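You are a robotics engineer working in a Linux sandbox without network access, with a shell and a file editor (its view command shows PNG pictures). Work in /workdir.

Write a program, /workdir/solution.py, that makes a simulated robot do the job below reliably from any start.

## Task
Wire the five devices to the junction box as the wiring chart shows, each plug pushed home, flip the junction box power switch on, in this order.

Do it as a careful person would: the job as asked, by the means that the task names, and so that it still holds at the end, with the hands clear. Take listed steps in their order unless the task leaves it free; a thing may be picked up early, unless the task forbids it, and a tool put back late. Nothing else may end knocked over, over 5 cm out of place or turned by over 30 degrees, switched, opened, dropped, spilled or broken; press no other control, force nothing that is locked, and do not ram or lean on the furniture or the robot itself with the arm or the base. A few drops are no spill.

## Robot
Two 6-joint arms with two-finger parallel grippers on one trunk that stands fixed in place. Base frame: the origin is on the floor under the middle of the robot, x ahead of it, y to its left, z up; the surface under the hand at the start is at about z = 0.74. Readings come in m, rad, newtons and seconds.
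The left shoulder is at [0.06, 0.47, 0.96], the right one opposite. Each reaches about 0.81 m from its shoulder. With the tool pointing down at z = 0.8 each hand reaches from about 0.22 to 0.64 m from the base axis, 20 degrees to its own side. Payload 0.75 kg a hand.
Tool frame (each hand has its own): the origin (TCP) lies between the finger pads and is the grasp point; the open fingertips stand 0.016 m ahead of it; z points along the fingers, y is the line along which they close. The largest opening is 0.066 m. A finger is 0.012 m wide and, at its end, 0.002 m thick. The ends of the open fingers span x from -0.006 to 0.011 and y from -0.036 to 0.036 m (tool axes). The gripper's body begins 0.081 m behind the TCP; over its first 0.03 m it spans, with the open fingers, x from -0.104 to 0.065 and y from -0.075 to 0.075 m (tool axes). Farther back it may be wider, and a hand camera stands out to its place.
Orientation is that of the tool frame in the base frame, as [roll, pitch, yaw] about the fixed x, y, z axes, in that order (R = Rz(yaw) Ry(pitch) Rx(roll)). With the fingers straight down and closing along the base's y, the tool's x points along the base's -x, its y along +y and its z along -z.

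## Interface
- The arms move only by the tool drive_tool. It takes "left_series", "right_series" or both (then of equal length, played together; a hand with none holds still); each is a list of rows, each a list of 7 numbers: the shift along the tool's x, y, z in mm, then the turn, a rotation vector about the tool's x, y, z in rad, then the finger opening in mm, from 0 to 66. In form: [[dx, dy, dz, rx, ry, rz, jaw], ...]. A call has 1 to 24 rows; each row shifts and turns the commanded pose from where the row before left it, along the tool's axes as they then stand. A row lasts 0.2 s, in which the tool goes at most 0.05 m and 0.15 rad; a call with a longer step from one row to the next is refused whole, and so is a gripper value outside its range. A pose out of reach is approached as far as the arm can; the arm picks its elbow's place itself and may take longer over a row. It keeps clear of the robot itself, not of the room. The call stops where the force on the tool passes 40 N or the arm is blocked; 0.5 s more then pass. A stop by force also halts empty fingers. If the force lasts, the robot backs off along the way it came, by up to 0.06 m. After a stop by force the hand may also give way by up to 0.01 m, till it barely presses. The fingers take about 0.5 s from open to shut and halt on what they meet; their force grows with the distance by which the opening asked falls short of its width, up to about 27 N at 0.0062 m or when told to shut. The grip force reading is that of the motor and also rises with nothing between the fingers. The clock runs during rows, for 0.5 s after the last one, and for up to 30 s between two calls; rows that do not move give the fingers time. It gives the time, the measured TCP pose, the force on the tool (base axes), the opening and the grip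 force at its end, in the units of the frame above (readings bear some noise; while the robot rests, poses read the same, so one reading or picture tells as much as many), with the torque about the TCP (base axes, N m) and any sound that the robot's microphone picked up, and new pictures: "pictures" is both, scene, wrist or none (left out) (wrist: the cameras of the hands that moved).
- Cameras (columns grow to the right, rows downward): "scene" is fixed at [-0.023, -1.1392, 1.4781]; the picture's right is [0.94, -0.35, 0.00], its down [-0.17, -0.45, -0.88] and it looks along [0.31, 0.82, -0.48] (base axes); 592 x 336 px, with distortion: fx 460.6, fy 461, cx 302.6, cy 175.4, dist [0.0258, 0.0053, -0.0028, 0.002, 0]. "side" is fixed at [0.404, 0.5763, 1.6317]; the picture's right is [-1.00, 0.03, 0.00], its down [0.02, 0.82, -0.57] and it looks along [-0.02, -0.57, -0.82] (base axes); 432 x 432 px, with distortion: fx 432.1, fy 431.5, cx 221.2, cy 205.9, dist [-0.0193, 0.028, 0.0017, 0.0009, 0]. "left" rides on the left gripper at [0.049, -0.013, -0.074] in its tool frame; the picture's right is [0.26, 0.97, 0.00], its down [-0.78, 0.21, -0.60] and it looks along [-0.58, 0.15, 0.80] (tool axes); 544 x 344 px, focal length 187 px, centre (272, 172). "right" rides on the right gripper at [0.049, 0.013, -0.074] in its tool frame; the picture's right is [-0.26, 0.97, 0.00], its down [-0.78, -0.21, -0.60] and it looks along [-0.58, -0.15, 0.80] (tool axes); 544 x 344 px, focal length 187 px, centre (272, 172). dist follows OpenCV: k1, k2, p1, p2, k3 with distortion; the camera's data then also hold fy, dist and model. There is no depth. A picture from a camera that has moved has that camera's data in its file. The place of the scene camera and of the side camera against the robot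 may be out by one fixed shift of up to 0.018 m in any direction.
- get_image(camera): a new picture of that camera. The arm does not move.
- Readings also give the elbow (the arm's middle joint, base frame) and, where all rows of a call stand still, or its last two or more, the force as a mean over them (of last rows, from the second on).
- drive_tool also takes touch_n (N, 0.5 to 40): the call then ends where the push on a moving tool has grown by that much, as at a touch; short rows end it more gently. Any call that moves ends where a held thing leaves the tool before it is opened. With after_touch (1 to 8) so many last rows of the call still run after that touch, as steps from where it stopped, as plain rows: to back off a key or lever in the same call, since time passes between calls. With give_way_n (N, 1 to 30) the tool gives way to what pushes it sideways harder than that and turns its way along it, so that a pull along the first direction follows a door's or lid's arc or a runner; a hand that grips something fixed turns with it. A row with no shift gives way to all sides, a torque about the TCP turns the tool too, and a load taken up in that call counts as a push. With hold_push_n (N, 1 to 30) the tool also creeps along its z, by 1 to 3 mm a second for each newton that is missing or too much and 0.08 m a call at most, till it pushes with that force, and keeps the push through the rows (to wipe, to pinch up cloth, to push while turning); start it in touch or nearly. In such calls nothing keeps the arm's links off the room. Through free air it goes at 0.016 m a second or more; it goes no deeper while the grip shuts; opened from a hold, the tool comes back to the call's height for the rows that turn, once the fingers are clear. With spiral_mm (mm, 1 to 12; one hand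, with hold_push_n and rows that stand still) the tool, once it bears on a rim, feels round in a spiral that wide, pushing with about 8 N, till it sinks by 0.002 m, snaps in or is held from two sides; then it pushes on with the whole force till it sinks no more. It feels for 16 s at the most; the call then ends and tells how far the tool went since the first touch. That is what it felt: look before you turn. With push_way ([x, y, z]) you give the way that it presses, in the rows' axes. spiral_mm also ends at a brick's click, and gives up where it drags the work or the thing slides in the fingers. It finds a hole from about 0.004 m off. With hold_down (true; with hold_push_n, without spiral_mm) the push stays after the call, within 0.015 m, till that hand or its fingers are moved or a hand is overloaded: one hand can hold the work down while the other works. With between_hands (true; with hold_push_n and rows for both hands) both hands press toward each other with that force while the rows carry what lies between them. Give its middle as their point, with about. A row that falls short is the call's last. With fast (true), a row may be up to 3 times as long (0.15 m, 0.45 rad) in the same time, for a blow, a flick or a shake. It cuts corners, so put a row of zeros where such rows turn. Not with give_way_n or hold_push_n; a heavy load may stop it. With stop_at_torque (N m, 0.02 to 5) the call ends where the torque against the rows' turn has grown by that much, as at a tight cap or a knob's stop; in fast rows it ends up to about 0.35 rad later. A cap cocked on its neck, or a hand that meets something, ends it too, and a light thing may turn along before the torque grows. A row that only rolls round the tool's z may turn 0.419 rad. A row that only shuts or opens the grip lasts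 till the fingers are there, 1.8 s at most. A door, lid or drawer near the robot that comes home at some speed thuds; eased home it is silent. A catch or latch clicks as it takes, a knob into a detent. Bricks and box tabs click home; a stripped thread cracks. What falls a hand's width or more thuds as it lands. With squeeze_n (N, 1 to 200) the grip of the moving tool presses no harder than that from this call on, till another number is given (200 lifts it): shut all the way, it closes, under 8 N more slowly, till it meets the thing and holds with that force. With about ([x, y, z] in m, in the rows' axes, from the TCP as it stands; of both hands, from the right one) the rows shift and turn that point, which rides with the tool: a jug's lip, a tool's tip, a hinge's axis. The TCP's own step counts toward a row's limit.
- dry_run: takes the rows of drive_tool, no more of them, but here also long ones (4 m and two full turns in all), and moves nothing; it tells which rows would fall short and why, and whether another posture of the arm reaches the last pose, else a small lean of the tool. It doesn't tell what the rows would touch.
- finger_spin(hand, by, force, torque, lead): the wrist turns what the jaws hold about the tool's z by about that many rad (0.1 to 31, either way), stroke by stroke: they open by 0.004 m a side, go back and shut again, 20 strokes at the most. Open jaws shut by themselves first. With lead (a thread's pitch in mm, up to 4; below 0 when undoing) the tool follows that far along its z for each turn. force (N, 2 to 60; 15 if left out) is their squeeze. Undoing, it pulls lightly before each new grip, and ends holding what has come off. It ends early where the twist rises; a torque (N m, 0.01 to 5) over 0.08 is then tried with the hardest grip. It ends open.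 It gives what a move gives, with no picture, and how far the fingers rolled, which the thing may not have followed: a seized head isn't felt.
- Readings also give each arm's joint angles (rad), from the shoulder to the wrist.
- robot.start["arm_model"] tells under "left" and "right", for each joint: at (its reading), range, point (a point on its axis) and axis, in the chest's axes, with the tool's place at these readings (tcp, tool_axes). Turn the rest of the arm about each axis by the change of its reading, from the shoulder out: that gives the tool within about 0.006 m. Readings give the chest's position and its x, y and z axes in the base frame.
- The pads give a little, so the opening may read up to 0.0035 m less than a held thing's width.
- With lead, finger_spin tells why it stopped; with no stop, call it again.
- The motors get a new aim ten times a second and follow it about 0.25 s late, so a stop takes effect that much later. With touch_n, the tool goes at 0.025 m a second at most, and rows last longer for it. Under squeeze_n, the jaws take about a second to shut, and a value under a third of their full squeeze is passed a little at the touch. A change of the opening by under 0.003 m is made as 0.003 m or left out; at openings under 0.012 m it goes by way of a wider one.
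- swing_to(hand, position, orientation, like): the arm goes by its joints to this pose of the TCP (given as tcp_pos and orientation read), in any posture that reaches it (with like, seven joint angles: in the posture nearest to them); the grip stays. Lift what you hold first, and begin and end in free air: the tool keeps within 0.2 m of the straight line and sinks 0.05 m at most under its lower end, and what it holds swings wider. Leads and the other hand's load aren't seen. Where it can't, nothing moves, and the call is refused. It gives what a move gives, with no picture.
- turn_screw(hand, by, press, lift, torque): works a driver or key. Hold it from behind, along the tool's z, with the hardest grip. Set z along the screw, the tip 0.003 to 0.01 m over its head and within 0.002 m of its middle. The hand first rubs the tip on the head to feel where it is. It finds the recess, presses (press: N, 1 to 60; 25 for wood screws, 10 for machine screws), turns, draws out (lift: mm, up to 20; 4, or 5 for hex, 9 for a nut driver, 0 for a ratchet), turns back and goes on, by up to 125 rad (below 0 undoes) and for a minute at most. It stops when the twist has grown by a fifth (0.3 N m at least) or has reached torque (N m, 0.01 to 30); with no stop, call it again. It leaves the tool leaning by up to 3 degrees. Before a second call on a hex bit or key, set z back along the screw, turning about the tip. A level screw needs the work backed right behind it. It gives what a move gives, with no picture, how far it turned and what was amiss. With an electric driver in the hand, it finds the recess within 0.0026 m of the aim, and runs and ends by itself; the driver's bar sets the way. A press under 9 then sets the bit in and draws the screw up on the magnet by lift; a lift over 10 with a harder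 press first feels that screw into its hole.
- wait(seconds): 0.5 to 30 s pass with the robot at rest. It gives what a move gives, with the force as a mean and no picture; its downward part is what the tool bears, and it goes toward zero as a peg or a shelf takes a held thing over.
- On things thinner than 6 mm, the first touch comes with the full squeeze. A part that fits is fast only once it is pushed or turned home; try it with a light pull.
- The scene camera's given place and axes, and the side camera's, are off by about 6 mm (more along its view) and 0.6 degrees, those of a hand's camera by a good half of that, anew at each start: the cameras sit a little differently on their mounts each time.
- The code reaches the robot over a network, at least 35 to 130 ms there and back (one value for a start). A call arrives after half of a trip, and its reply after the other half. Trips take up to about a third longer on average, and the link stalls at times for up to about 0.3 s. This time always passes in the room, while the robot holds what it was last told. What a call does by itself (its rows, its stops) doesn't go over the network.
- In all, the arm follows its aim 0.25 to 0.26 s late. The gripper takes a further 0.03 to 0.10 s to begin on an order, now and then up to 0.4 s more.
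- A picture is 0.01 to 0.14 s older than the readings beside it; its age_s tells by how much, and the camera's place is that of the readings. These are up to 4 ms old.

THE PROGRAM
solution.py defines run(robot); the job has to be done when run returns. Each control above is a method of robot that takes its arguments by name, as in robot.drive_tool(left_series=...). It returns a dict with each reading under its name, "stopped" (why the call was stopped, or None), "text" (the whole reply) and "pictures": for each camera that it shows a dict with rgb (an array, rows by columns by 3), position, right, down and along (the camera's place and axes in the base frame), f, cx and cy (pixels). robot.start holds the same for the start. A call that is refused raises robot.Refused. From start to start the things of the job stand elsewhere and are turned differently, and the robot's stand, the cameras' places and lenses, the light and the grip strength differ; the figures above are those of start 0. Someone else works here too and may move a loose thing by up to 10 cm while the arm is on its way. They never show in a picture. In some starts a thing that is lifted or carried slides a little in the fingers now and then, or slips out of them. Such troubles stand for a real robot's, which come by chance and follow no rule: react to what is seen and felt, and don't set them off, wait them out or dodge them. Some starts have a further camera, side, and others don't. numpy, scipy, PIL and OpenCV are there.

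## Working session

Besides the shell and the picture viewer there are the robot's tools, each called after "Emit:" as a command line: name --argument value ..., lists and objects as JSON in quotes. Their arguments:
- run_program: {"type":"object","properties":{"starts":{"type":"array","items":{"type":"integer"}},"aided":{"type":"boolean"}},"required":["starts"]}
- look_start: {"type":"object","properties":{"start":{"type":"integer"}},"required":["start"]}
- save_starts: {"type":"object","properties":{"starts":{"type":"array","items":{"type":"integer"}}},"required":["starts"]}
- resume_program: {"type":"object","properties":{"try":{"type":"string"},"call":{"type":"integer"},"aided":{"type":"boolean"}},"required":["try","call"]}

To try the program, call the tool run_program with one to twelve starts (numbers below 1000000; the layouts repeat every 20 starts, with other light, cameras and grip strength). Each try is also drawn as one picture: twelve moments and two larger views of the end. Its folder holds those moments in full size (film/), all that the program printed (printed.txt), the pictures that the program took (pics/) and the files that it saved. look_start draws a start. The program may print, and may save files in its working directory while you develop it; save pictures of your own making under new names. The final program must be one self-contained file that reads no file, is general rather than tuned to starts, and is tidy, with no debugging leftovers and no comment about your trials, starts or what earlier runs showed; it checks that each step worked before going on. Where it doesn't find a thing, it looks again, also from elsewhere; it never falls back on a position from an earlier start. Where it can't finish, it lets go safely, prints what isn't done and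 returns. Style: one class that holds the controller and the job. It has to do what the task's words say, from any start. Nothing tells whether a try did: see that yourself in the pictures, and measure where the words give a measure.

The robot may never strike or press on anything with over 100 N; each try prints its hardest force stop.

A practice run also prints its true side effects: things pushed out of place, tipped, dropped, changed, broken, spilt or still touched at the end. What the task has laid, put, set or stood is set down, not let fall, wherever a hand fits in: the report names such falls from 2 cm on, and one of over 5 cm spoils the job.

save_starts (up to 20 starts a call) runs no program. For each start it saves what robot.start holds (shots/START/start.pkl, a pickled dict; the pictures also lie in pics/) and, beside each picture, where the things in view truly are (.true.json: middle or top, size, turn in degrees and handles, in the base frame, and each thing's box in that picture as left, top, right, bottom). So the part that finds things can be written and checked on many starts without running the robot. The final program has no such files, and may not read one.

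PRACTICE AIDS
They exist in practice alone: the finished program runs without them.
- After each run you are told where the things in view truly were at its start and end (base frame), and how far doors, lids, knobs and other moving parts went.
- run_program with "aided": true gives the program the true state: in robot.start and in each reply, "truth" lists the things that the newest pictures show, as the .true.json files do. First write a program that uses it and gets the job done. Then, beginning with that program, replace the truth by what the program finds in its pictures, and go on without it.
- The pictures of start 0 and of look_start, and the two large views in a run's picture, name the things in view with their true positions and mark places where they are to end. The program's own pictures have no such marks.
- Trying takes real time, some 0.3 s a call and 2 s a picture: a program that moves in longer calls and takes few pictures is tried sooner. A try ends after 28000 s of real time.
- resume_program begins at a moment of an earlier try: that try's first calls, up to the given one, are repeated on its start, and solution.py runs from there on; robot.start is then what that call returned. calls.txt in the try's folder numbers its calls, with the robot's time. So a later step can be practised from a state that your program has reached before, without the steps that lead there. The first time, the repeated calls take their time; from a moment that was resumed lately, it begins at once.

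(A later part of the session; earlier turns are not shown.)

Emit:
run_program --starts '[143,144,145,146,147,158]'

```text
start 143: the program ran to its end; ended at 782 s after 573 calls; force stops 1, the hardest at 40 N; side effects: none; picture: runs/045_start143/film.png
truly, at the start (base frame, m): yellow lead middle [0.25, 0.336, 0.743]; yellow plug middle [0.329, 0.417, 0.747], turned -75.0 degrees; yellow plug middle [0.358, 0.304, 0.747], turned -75.0 degrees; black lead middle [0.305, -0.106, 0.743]; black plug middle [0.41, -0.065, 0.748], turned -100.0 degrees; black plug middle [0.39, -0.18, 0.748], turned -100.0 degrees; yellow lead middle [0.298, -0.251, 0.743]; yellow plug middle [0.411, -0.245, 0.747], turned -118.0 degrees; yellow plug middle [0.356, -0.347, 0.747], turned -118.0 degrees; black lead middle [0.254, 0.134, 0.745]; black plug middle [0.362, 0.177, 0.748], turned -97.0 degrees; black plug middle [0.339, 0.067, 0.749], turned -95.0 degrees; yellow lead middle [0.306, 0.106, 0.743]; yellow plug middle [0.418, 0.121, 0.747], turned -113.0 degrees; yellow plug middle [0.373, 0.014, 0.747], turned -113.0 degrees; junction box power switch middle [0.516, 0.01, 0.819], turned to -7.0 degrees (shut -7.0, open 7.0)
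truly, at the end (base frame, m): yellow lead middle [0.365, 0.17, 0.771]; yellow plug middle [0.456, 0.255, 0.786], turned -90.0 degrees; yellow plug middle [0.456, 0.086, 0.786], turned -90.0 degrees; black lead middle [0.378, -0.102, 0.768]; black plug middle [0.456, 0.014, 0.787], turned -90.0 degrees; black plug middle [0.455, -0.22, 0.785], turned -91.0 degrees; yellow lead middle [0.369, -0.052, 0.775]; yellow plug middle [0.455, 0.05, 0.785], turned -90.0 degrees; yellow plug middle [0.456, -0.155, 0.786], turned -90.0 degrees; black lead middle [0.371, 0.082, 0.772]; black plug middle [0.456, 0.188, 0.786], turned -89.0 degrees; black plug middle [0.456, -0.022, 0.786], turned -91.0 degrees; yellow lead middle [0.372, 0.017, 0.77]; yellow plug middle [0.456, 0.122, 0.786], turned -89.0 degrees; yellow plug middle [0.456, -0.088, 0.786], turned -90.0 degrees; junction box power switch middle [0.516, 0.01, 0.819], turned to 7.0 degrees (shut -7.0, open 7.0)
truly, parts that move: junction box power switch turns from -7 (shut) to 7 (open) degrees: -7 at the start, -7 to 7 on the way, 7 at the end
All five devices are wired and the power is on.

start 144: the program ran to its end; ended at 1056 s after 735 calls; force stops 0; side effects: none; picture: runs/045_start144/film.png
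truly, at the start (base frame, m): yellow lead middle [0.397, 0.369, 0.743]; yellow plug middle [0.462, 0.461, 0.747], turned -66.0 degrees; yellow plug middle [0.51, 0.356, 0.747], turned -66.0 degrees; black lead middle [0.269, -0.047, 0.744]; black plug middle [0.348, 0.034, 0.749], turned -75.0 degrees; black plug middle [0.378, -0.08, 0.748], turned -76.0 degrees; yellow lead middle [0.258, -0.191, 0.743]; yellow plug middle [0.349, -0.124, 0.747], turned -85.0 degrees; yellow plug middle [0.36, -0.239, 0.747], turned -84.0 degrees; black lead middle [0.27, 0.164, 0.744]; black plug middle [0.381, 0.188, 0.748], turned -108.0 degrees; black plug middle [0.344, 0.078, 0.749], turned -109.0 degrees; yellow lead middle [0.324, 0.055, 0.743]; yellow plug middle [0.422, 0.112, 0.747], turned -91.0 degrees; yellow plug middle [0.42, -0.004, 0.747], turned -91.0 degrees; junction box power switch middle [0.516, 0.01, 0.819], turned to -7.0 degrees (shut -7.0, open 7.0)
truly, at the end (base frame, m): yellow lead middle [0.365, 0.17, 0.77]; yellow plug middle [0.456, 0.255, 0.786], turned -90.0 degrees; yellow plug middle [0.456, 0.086, 0.786], turned -90.0 degrees; black lead middle [0.377, -0.103, 0.771]; black plug middle [0.456, 0.014, 0.786], turned -89.0 degrees; black plug middle [0.456, -0.22, 0.786], turned -91.0 degrees; yellow lead middle [0.369, -0.054, 0.773]; yellow plug middle [0.455, 0.049, 0.786], turned -86.0 degrees; yellow plug middle [0.456, -0.155, 0.785], turned -90.0 degrees; black lead middle [0.37, 0.084, 0.771]; black plug middle [0.455, 0.188, 0.786], turned -90.0 degrees; black plug middle [0.455, -0.021, 0.786], turned -93.0 degrees; yellow lead middle [0.372, 0.016, 0.767]; yellow plug middle [0.455, 0.121, 0.786], turned -88.0 degrees; yellow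 plug middle [0.456, -0.088, 0.786], turned -91.0 degrees; junction box power switch middle [0.516, 0.01, 0.819], turned to 7.0 degrees (shut -7.0, open 7.0)
truly, parts that move: junction box power switch turns from -7 (shut) to 7 (open) degrees: -7 at the start, -7 to 7 on the way, 7 at the end
All five devices are wired and the power is on.

start 145: the program ran to its end; ended at 760 s after 532 calls; force stops 0; side effects: none; picture: runs/045_start145/film.png
truly, at the start (base frame, m): yellow lead middle [0.368, 0.471, 0.743]; yellow plug middle [0.417, 0.573, 0.747], turned -56.0 degrees; yellow plug middle [0.481, 0.476, 0.747], turned -56.0 degrees; black lead middle [0.262, 0.054, 0.743]; black plug middle [0.319, 0.151, 0.748], turned -61.0 degrees; black plug middle [0.375, 0.049, 0.748], turned -61.0 degrees; yellow lead middle [0.297, -0.213, 0.743]; yellow plug middle [0.391, -0.15, 0.747], turned -87.0 degrees; yellow plug middle [0.397, -0.265, 0.747], turned -87.0 degrees; black lead middle [0.304, 0.242, 0.745]; black plug middle [0.409, 0.282, 0.748], turned -100.0 degrees; black plug middle [0.389, 0.168, 0.748], turned -100.0 degrees; yellow lead middle [0.277, 0.149, 0.745]; yellow plug middle [0.374, 0.206, 0.747], turned -90.0 degrees; yellow plug middle [0.373, 0.091, 0.747], turned -91.0 degrees; junction box power switch middle [0.516, 0.11, 0.819], turned to -7.0 degrees (shut -7.0, open 7.0)
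truly, at the end (base frame, m): yellow lead middle [0.365, 0.27, 0.772]; yellow plug middle [0.456, 0.355, 0.786], turned -90.0 degrees; yellow plug middle [0.456, 0.186, 0.786], turned -90.0 degrees; black lead middle [0.378, -0.002, 0.77]; black plug middle [0.456, 0.114, 0.786], turned -89.0 degrees; black plug middle [0.456, -0.12, 0.786], turned -91.0 degrees; yellow lead middle [0.369, 0.048, 0.775]; yellow plug middle [0.456, 0.15, 0.785], turned -89.0 degrees; yellow plug middle [0.456, -0.055, 0.786], turned -90.0 degrees; black lead middle [0.371, 0.182, 0.773]; black plug middle [0.456, 0.288, 0.786], turned -89.0 degrees; black plug middle [0.456, 0.078, 0.786], turned -91.0 degrees; yellow lead middle [0.371, 0.117, 0.771]; yellow plug middle [0.456, 0.222, 0.786], turned -89.0 degrees; yellow plug middle [0.456, 0.012, 0.786], turned -91.0 degrees; junction box power switch middle [0.516, 0.11, 0.819], turned to 7.0 degrees (shut -7.0, open 7.0)
truly, parts that move: junction box power switch turns from -7 (shut) to 7 (open) degrees: -7 at the start, -7 to 7 on the way, 7 at the end
All five devices are wired and the power is on.

start 146: the program ran to its end; ended at 719 s after 533 calls; force stops 0; side effects: none; picture: runs/045_start146/film.png
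truly, at the start (base frame, m): yellow lead middle [0.334, 0.517, 0.743]; yellow plug middle [0.447, 0.511, 0.747], turned -124.0 degrees; yellow plug middle [0.382, 0.415, 0.747], turned -124.0 degrees; black lead middle [0.287, 0.04, 0.745]; black plug middle [0.381, 0.103, 0.748], turned -86.0 degrees; black plug middle [0.386, -0.012, 0.748], turned -87.0 degrees; yellow lead middle [0.269, -0.154, 0.743]; yellow plug middle [0.368, -0.099, 0.747], turned -92.0 degrees; yellow plug middle [0.364, -0.215, 0.747], turned -92.0 degrees; black lead middle [0.283, 0.284, 0.743]; black plug middle [0.384, 0.335, 0.748], turned -94.0 degrees; black plug middle [0.376, 0.219, 0.748], turned -94.0 degrees; yellow lead middle [0.286, 0.118, 0.743]; yellow plug middle [0.38, 0.181, 0.747], turned -87.0 degrees; yellow plug middle [0.385, 0.065, 0.747], turned -87.0 degrees; junction box power switch middle [0.516, 0.06, 0.819], turned to -7.0 degrees (shut -7.0, open 7.0)
truly, at the end (base frame, m): yellow lead middle [0.365, 0.22, 0.771]; yellow plug middle [0.456, 0.305, 0.786], turned -91.0 degrees; yellow plug middle [0.456, 0.136, 0.786], turned -90.0 degrees; black lead middle [0.377, -0.053, 0.772]; black plug middle [0.456, 0.064, 0.786], turned -90.0 degrees; black plug middle [0.456, -0.17, 0.785], turned -91.0 degrees; yellow lead middle [0.369, -0.002, 0.775]; yellow plug middle [0.455, 0.1, 0.786], turned -90.0 degrees; yellow plug middle [0.456, -0.105, 0.786], turned -90.0 degrees; black lead middle [0.372, 0.134, 0.771]; black plug middle [0.455, 0.239, 0.786], turned -92.0 degrees; black plug middle [0.456, 0.028, 0.786], turned -90.0 degrees; yellow lead middle [0.372, 0.067, 0.768]; yellow plug middle [0.456, 0.172, 0.786], turned -90.0 degrees; yellow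 plug middle [0.456, -0.038, 0.786], turned -91.0 degrees; junction box power switch middle [0.516, 0.06, 0.819], turned to 7.0 degrees (shut -7.0, open 7.0)
truly, parts that move: junction box power switch turns from -7 (shut) to 7 (open) degrees: -7 at the start, -7 to 7 on the way, 7 at the end
All five devices are wired and the power is on.

start 147: the program ran to its end; ended at 719 s after 516 calls; force stops 0; side effects: none; picture: runs/045_start147/film.png
truly, at the start (base frame, m): yellow lead middle [0.404, 0.443, 0.743]; yellow plug middle [0.464, 0.539, 0.747], turned -63.0 degrees; yellow plug middle [0.517, 0.436, 0.747], turned -63.0 degrees; black lead middle [0.279, 0.107, 0.745]; black plug middle [0.401, 0.093, 0.748], turned -121.0 degrees; black plug middle [0.307, 0.001, 0.748], turned -131.0 degrees; yellow lead middle [0.327, -0.242, 0.743]; yellow plug middle [0.409, -0.165, 0.747], turned -78.0 degrees; yellow plug middle [0.433, -0.278, 0.747], turned -78.0 degrees; black lead middle [0.246, 0.272, 0.743]; black plug middle [0.35, 0.308, 0.748], turned -100.0 degrees; black plug middle [0.334, 0.211, 0.748], turned -93.0 degrees; yellow lead middle [0.29, 0.105, 0.743]; yellow plug middle [0.378, 0.141, 0.747], turned -107.0 degrees; yellow plug middle [0.392, 0.039, 0.747], turned -98.0 degrees; junction box power switch middle [0.516, 0.06, 0.819], turned to -7.0 degrees (shut -7.0, open 7.0)
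truly, at the end (base frame, m): yellow lead middle [0.365, 0.22, 0.771]; yellow plug middle [0.456, 0.305, 0.786], turned -90.0 degrees; yellow plug middle [0.456, 0.136, 0.786], turned -90.0 degrees; black lead middle [0.377, -0.053, 0.771]; black plug middle [0.456, 0.064, 0.786], turned -90.0 degrees; black plug middle [0.455, -0.17, 0.785], turned -90.0 degrees; yellow lead middle [0.369, -0.002, 0.775]; yellow plug middle [0.456, 0.1, 0.785], turned -90.0 degrees; yellow plug middle [0.456, -0.105, 0.786], turned -90.0 degrees; black lead middle [0.372, 0.132, 0.771]; black plug middle [0.456, 0.238, 0.786], turned -90.0 degrees; black plug middle [0.456, 0.028, 0.786], turned -90.0 degrees; yellow lead middle [0.373, 0.067, 0.768]; yellow plug middle [0.456, 0.172, 0.786], turned -89.0 degrees; yellow plug middle [0.456, -0.038, 0.786], turned -90.0 degrees; junction box power switch middle [0.516, 0.06, 0.819], turned to 7.0 degrees (shut -7.0, open 7.0)
truly, parts that move: junction box power switch turns from -7 (shut) to 7 (open) degrees: -7 at the start, -7 to 7 on the way, 7 at the end
All five devices are wired and the power is on.

start 158: the program ran to its end; ended at 1247 s after 842 calls; force stops 1, the hardest at 45 N; side effects: none; picture: runs/045_start158/film.png
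truly, at the start (base frame, m): yellow lead middle [0.278, 0.264, 0.744]; yellow plug middle [0.36, 0.342, 0.747], turned -78.0 degrees; yellow plug middle [0.384, 0.228, 0.747], turned -76.0 degrees; black lead middle [0.289, -0.116, 0.743]; black plug middle [0.376, -0.045, 0.748], turned -82.0 degrees; black plug middle [0.393, -0.16, 0.748], turned -82.0 degrees; yellow lead middle [0.327, -0.312, 0.743]; yellow plug middle [0.411, -0.237, 0.747], turned -79.0 degrees; yellow plug middle [0.433, -0.351, 0.747], turned -79.0 degrees; black lead middle [0.288, 0.162, 0.746]; black plug middle [0.399, 0.174, 0.748], turned -117.0 degrees; black plug middle [0.343, 0.052, 0.748], turned -127.0 degrees; yellow lead middle [0.276, 0.061, 0.743]; yellow plug middle [0.364, 0.132, 0.747], turned -84.0 degrees; yellow plug middle [0.38, 0.012, 0.747], turned -84.0 degrees; junction box power switch middle [0.516, 0.01, 0.819], turned to -7.0 degrees (shut -7.0, open 7.0)
truly, at the end (base frame, m): yellow lead middle [0.387, 0.167, 0.774]; yellow plug middle [0.456, 0.086, 0.786], turned -91.0 degrees; yellow plug middle [0.456, 0.255, 0.786], turned -90.0 degrees; black lead middle [0.376, -0.104, 0.773]; black plug middle [0.455, 0.013, 0.787], turned -89.0 degrees; black plug middle [0.455, -0.22, 0.786], turned -91.0 degrees; yellow lead middle [0.37, -0.053, 0.775]; yellow plug middle [0.456, 0.05, 0.786], turned -89.0 degrees; yellow plug middle [0.456, -0.155, 0.786], turned -90.0 degrees; black lead middle [0.371, 0.085, 0.77]; black plug middle [0.456, 0.188, 0.786], turned -89.0 degrees; black plug middle [0.456, -0.021, 0.786], turned -92.0 degrees; yellow lead middle [0.372, 0.018, 0.766]; yellow plug middle [0.455, 0.121, 0.786], turned -89.0 degrees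; yellow plug middle [0.455, -0.087, 0.786], turned -92.0 degrees; junction box power switch middle [0.516, 0.01, 0.819], turned to 7.0 degrees (shut -7.0, open 7.0)
truly, parts that move: junction box power switch turns from -7 (shut) to 7 (open) degrees: -7 at the start, -7 to 7 on the way, 7 at the end
All five devices are wired and the power is on.
```

View /workdir/runs/045_start158/film.png

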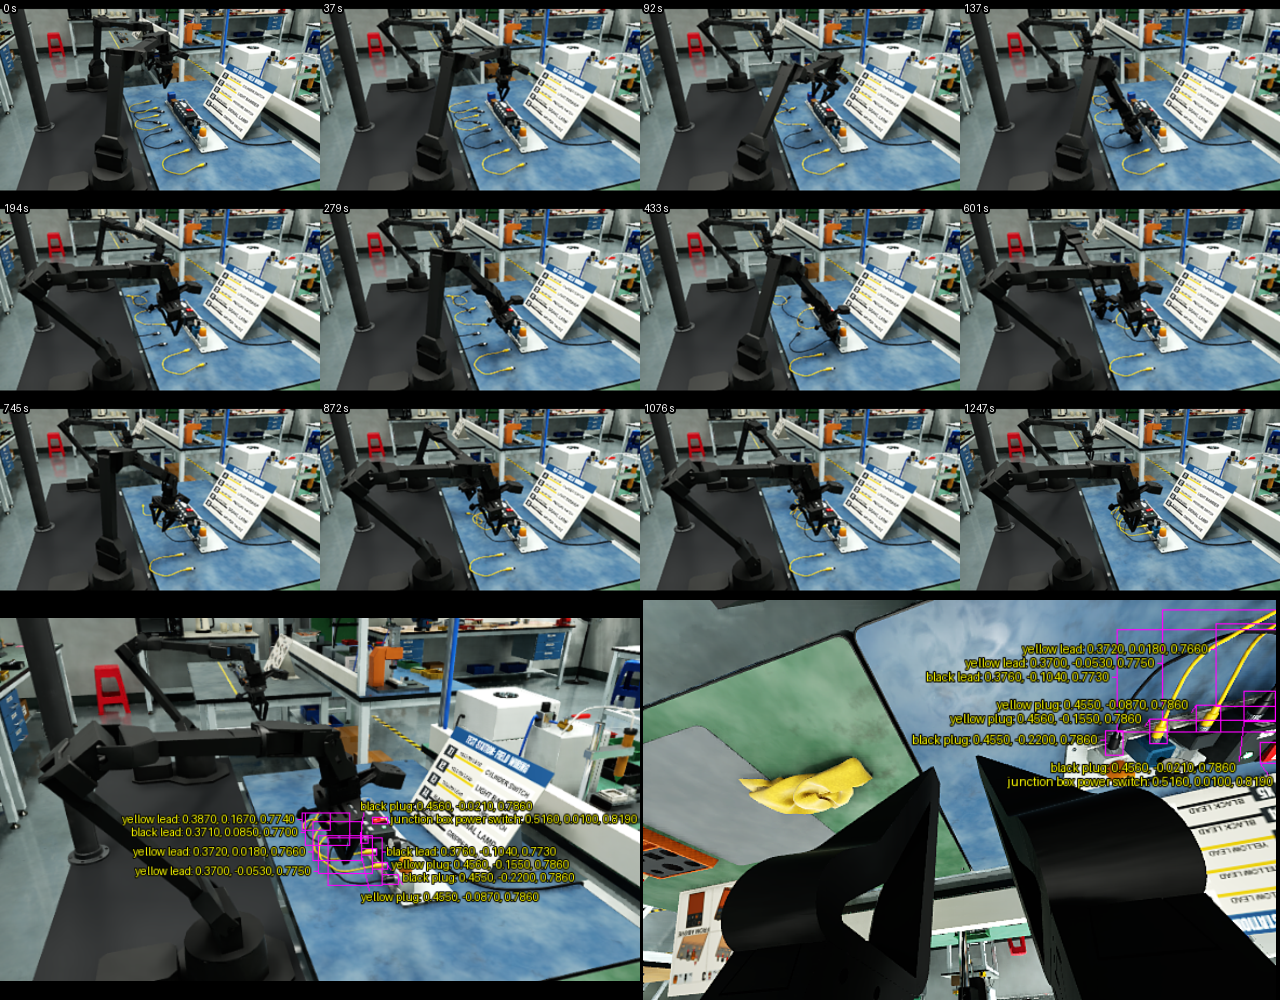

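```bash
cd /workdir; ls runs/045_start158/pics | tail -8; ls runs/045_start158/film | tail -5; python3 - <<'E'
import glob, cv2, numpy as np
ims=[]
for r in ('045_start158','045_start144'):
    f=sorted(glob.glob(f'runs/{r}/pics/*.png'),key=lambda p:int(p.split('/')[-1].split('_')[0]))
    row=[cv2.resize(cv2.rotate(cv2.imread(p),cv2.ROTATE_180),None,fx=1.4,fy=1.4,interpolation=cv2.INTER_CUBIC) for p in (f[-4],f[-1])]
    ims.append(np.hstack(row))
cv2.imwrite('v/end.png',np.vstack(ims))
E
md5sum solution.py
```

```text
887_left.json
887_left.png
889_left.json
889_left.png
891_left.json
891_left.png
900_left.json
900_left.png
07_601s.png
08_745s.png
09_872s.png
10_1076s.png
11_1247s.png
458cbee5c1dc667bf72e328ae2a04716  solution.py
```

View /workdir/v/end.png

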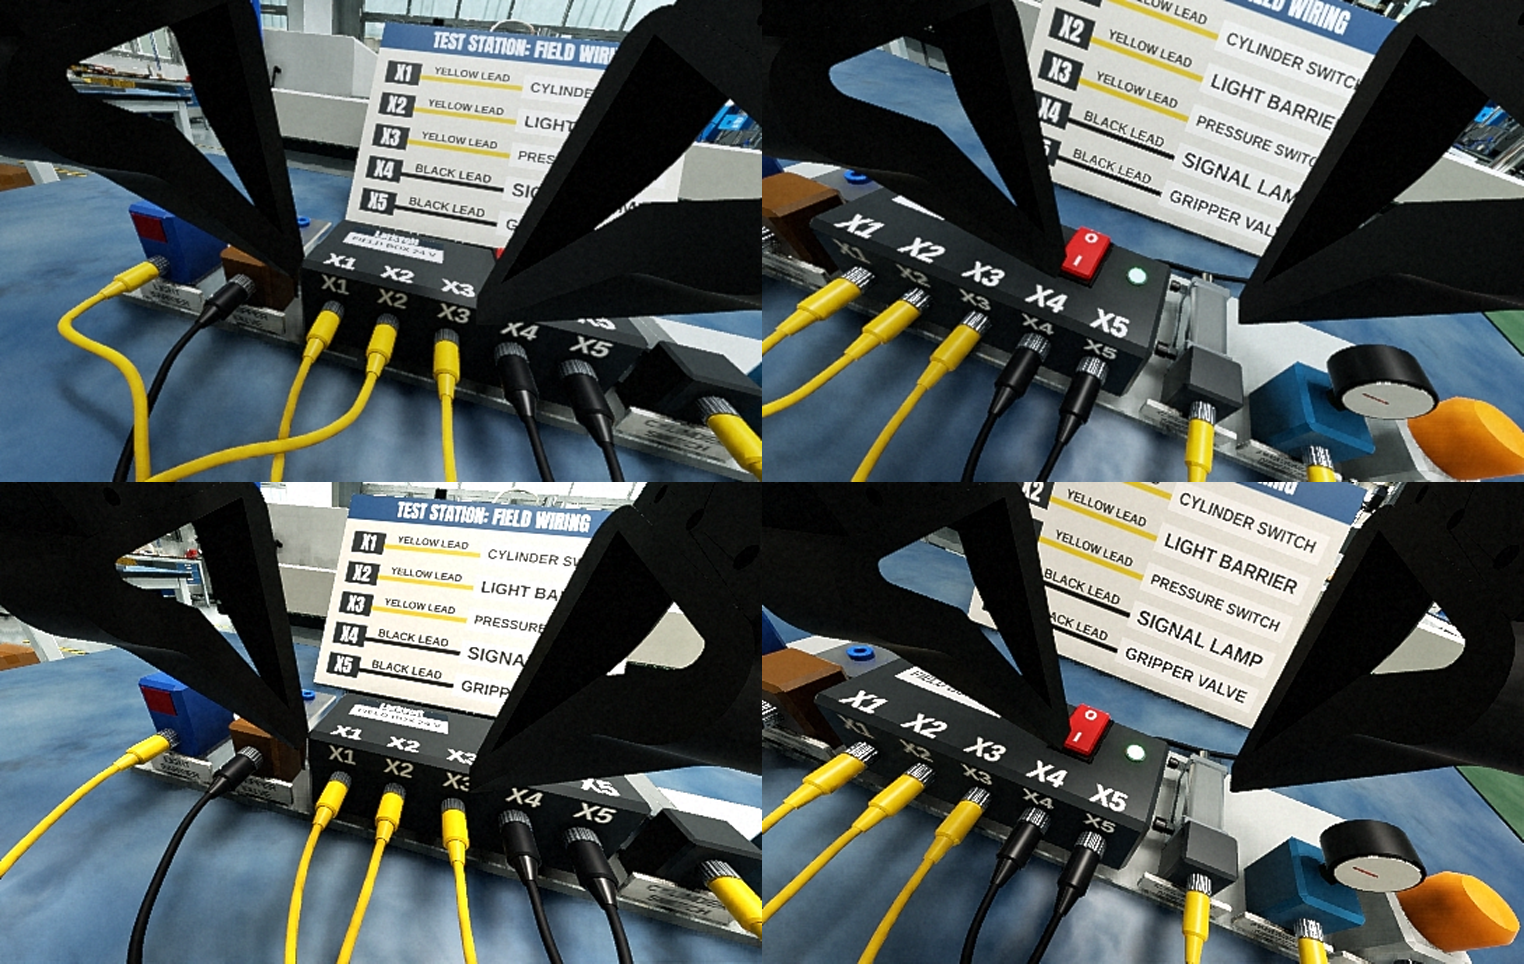

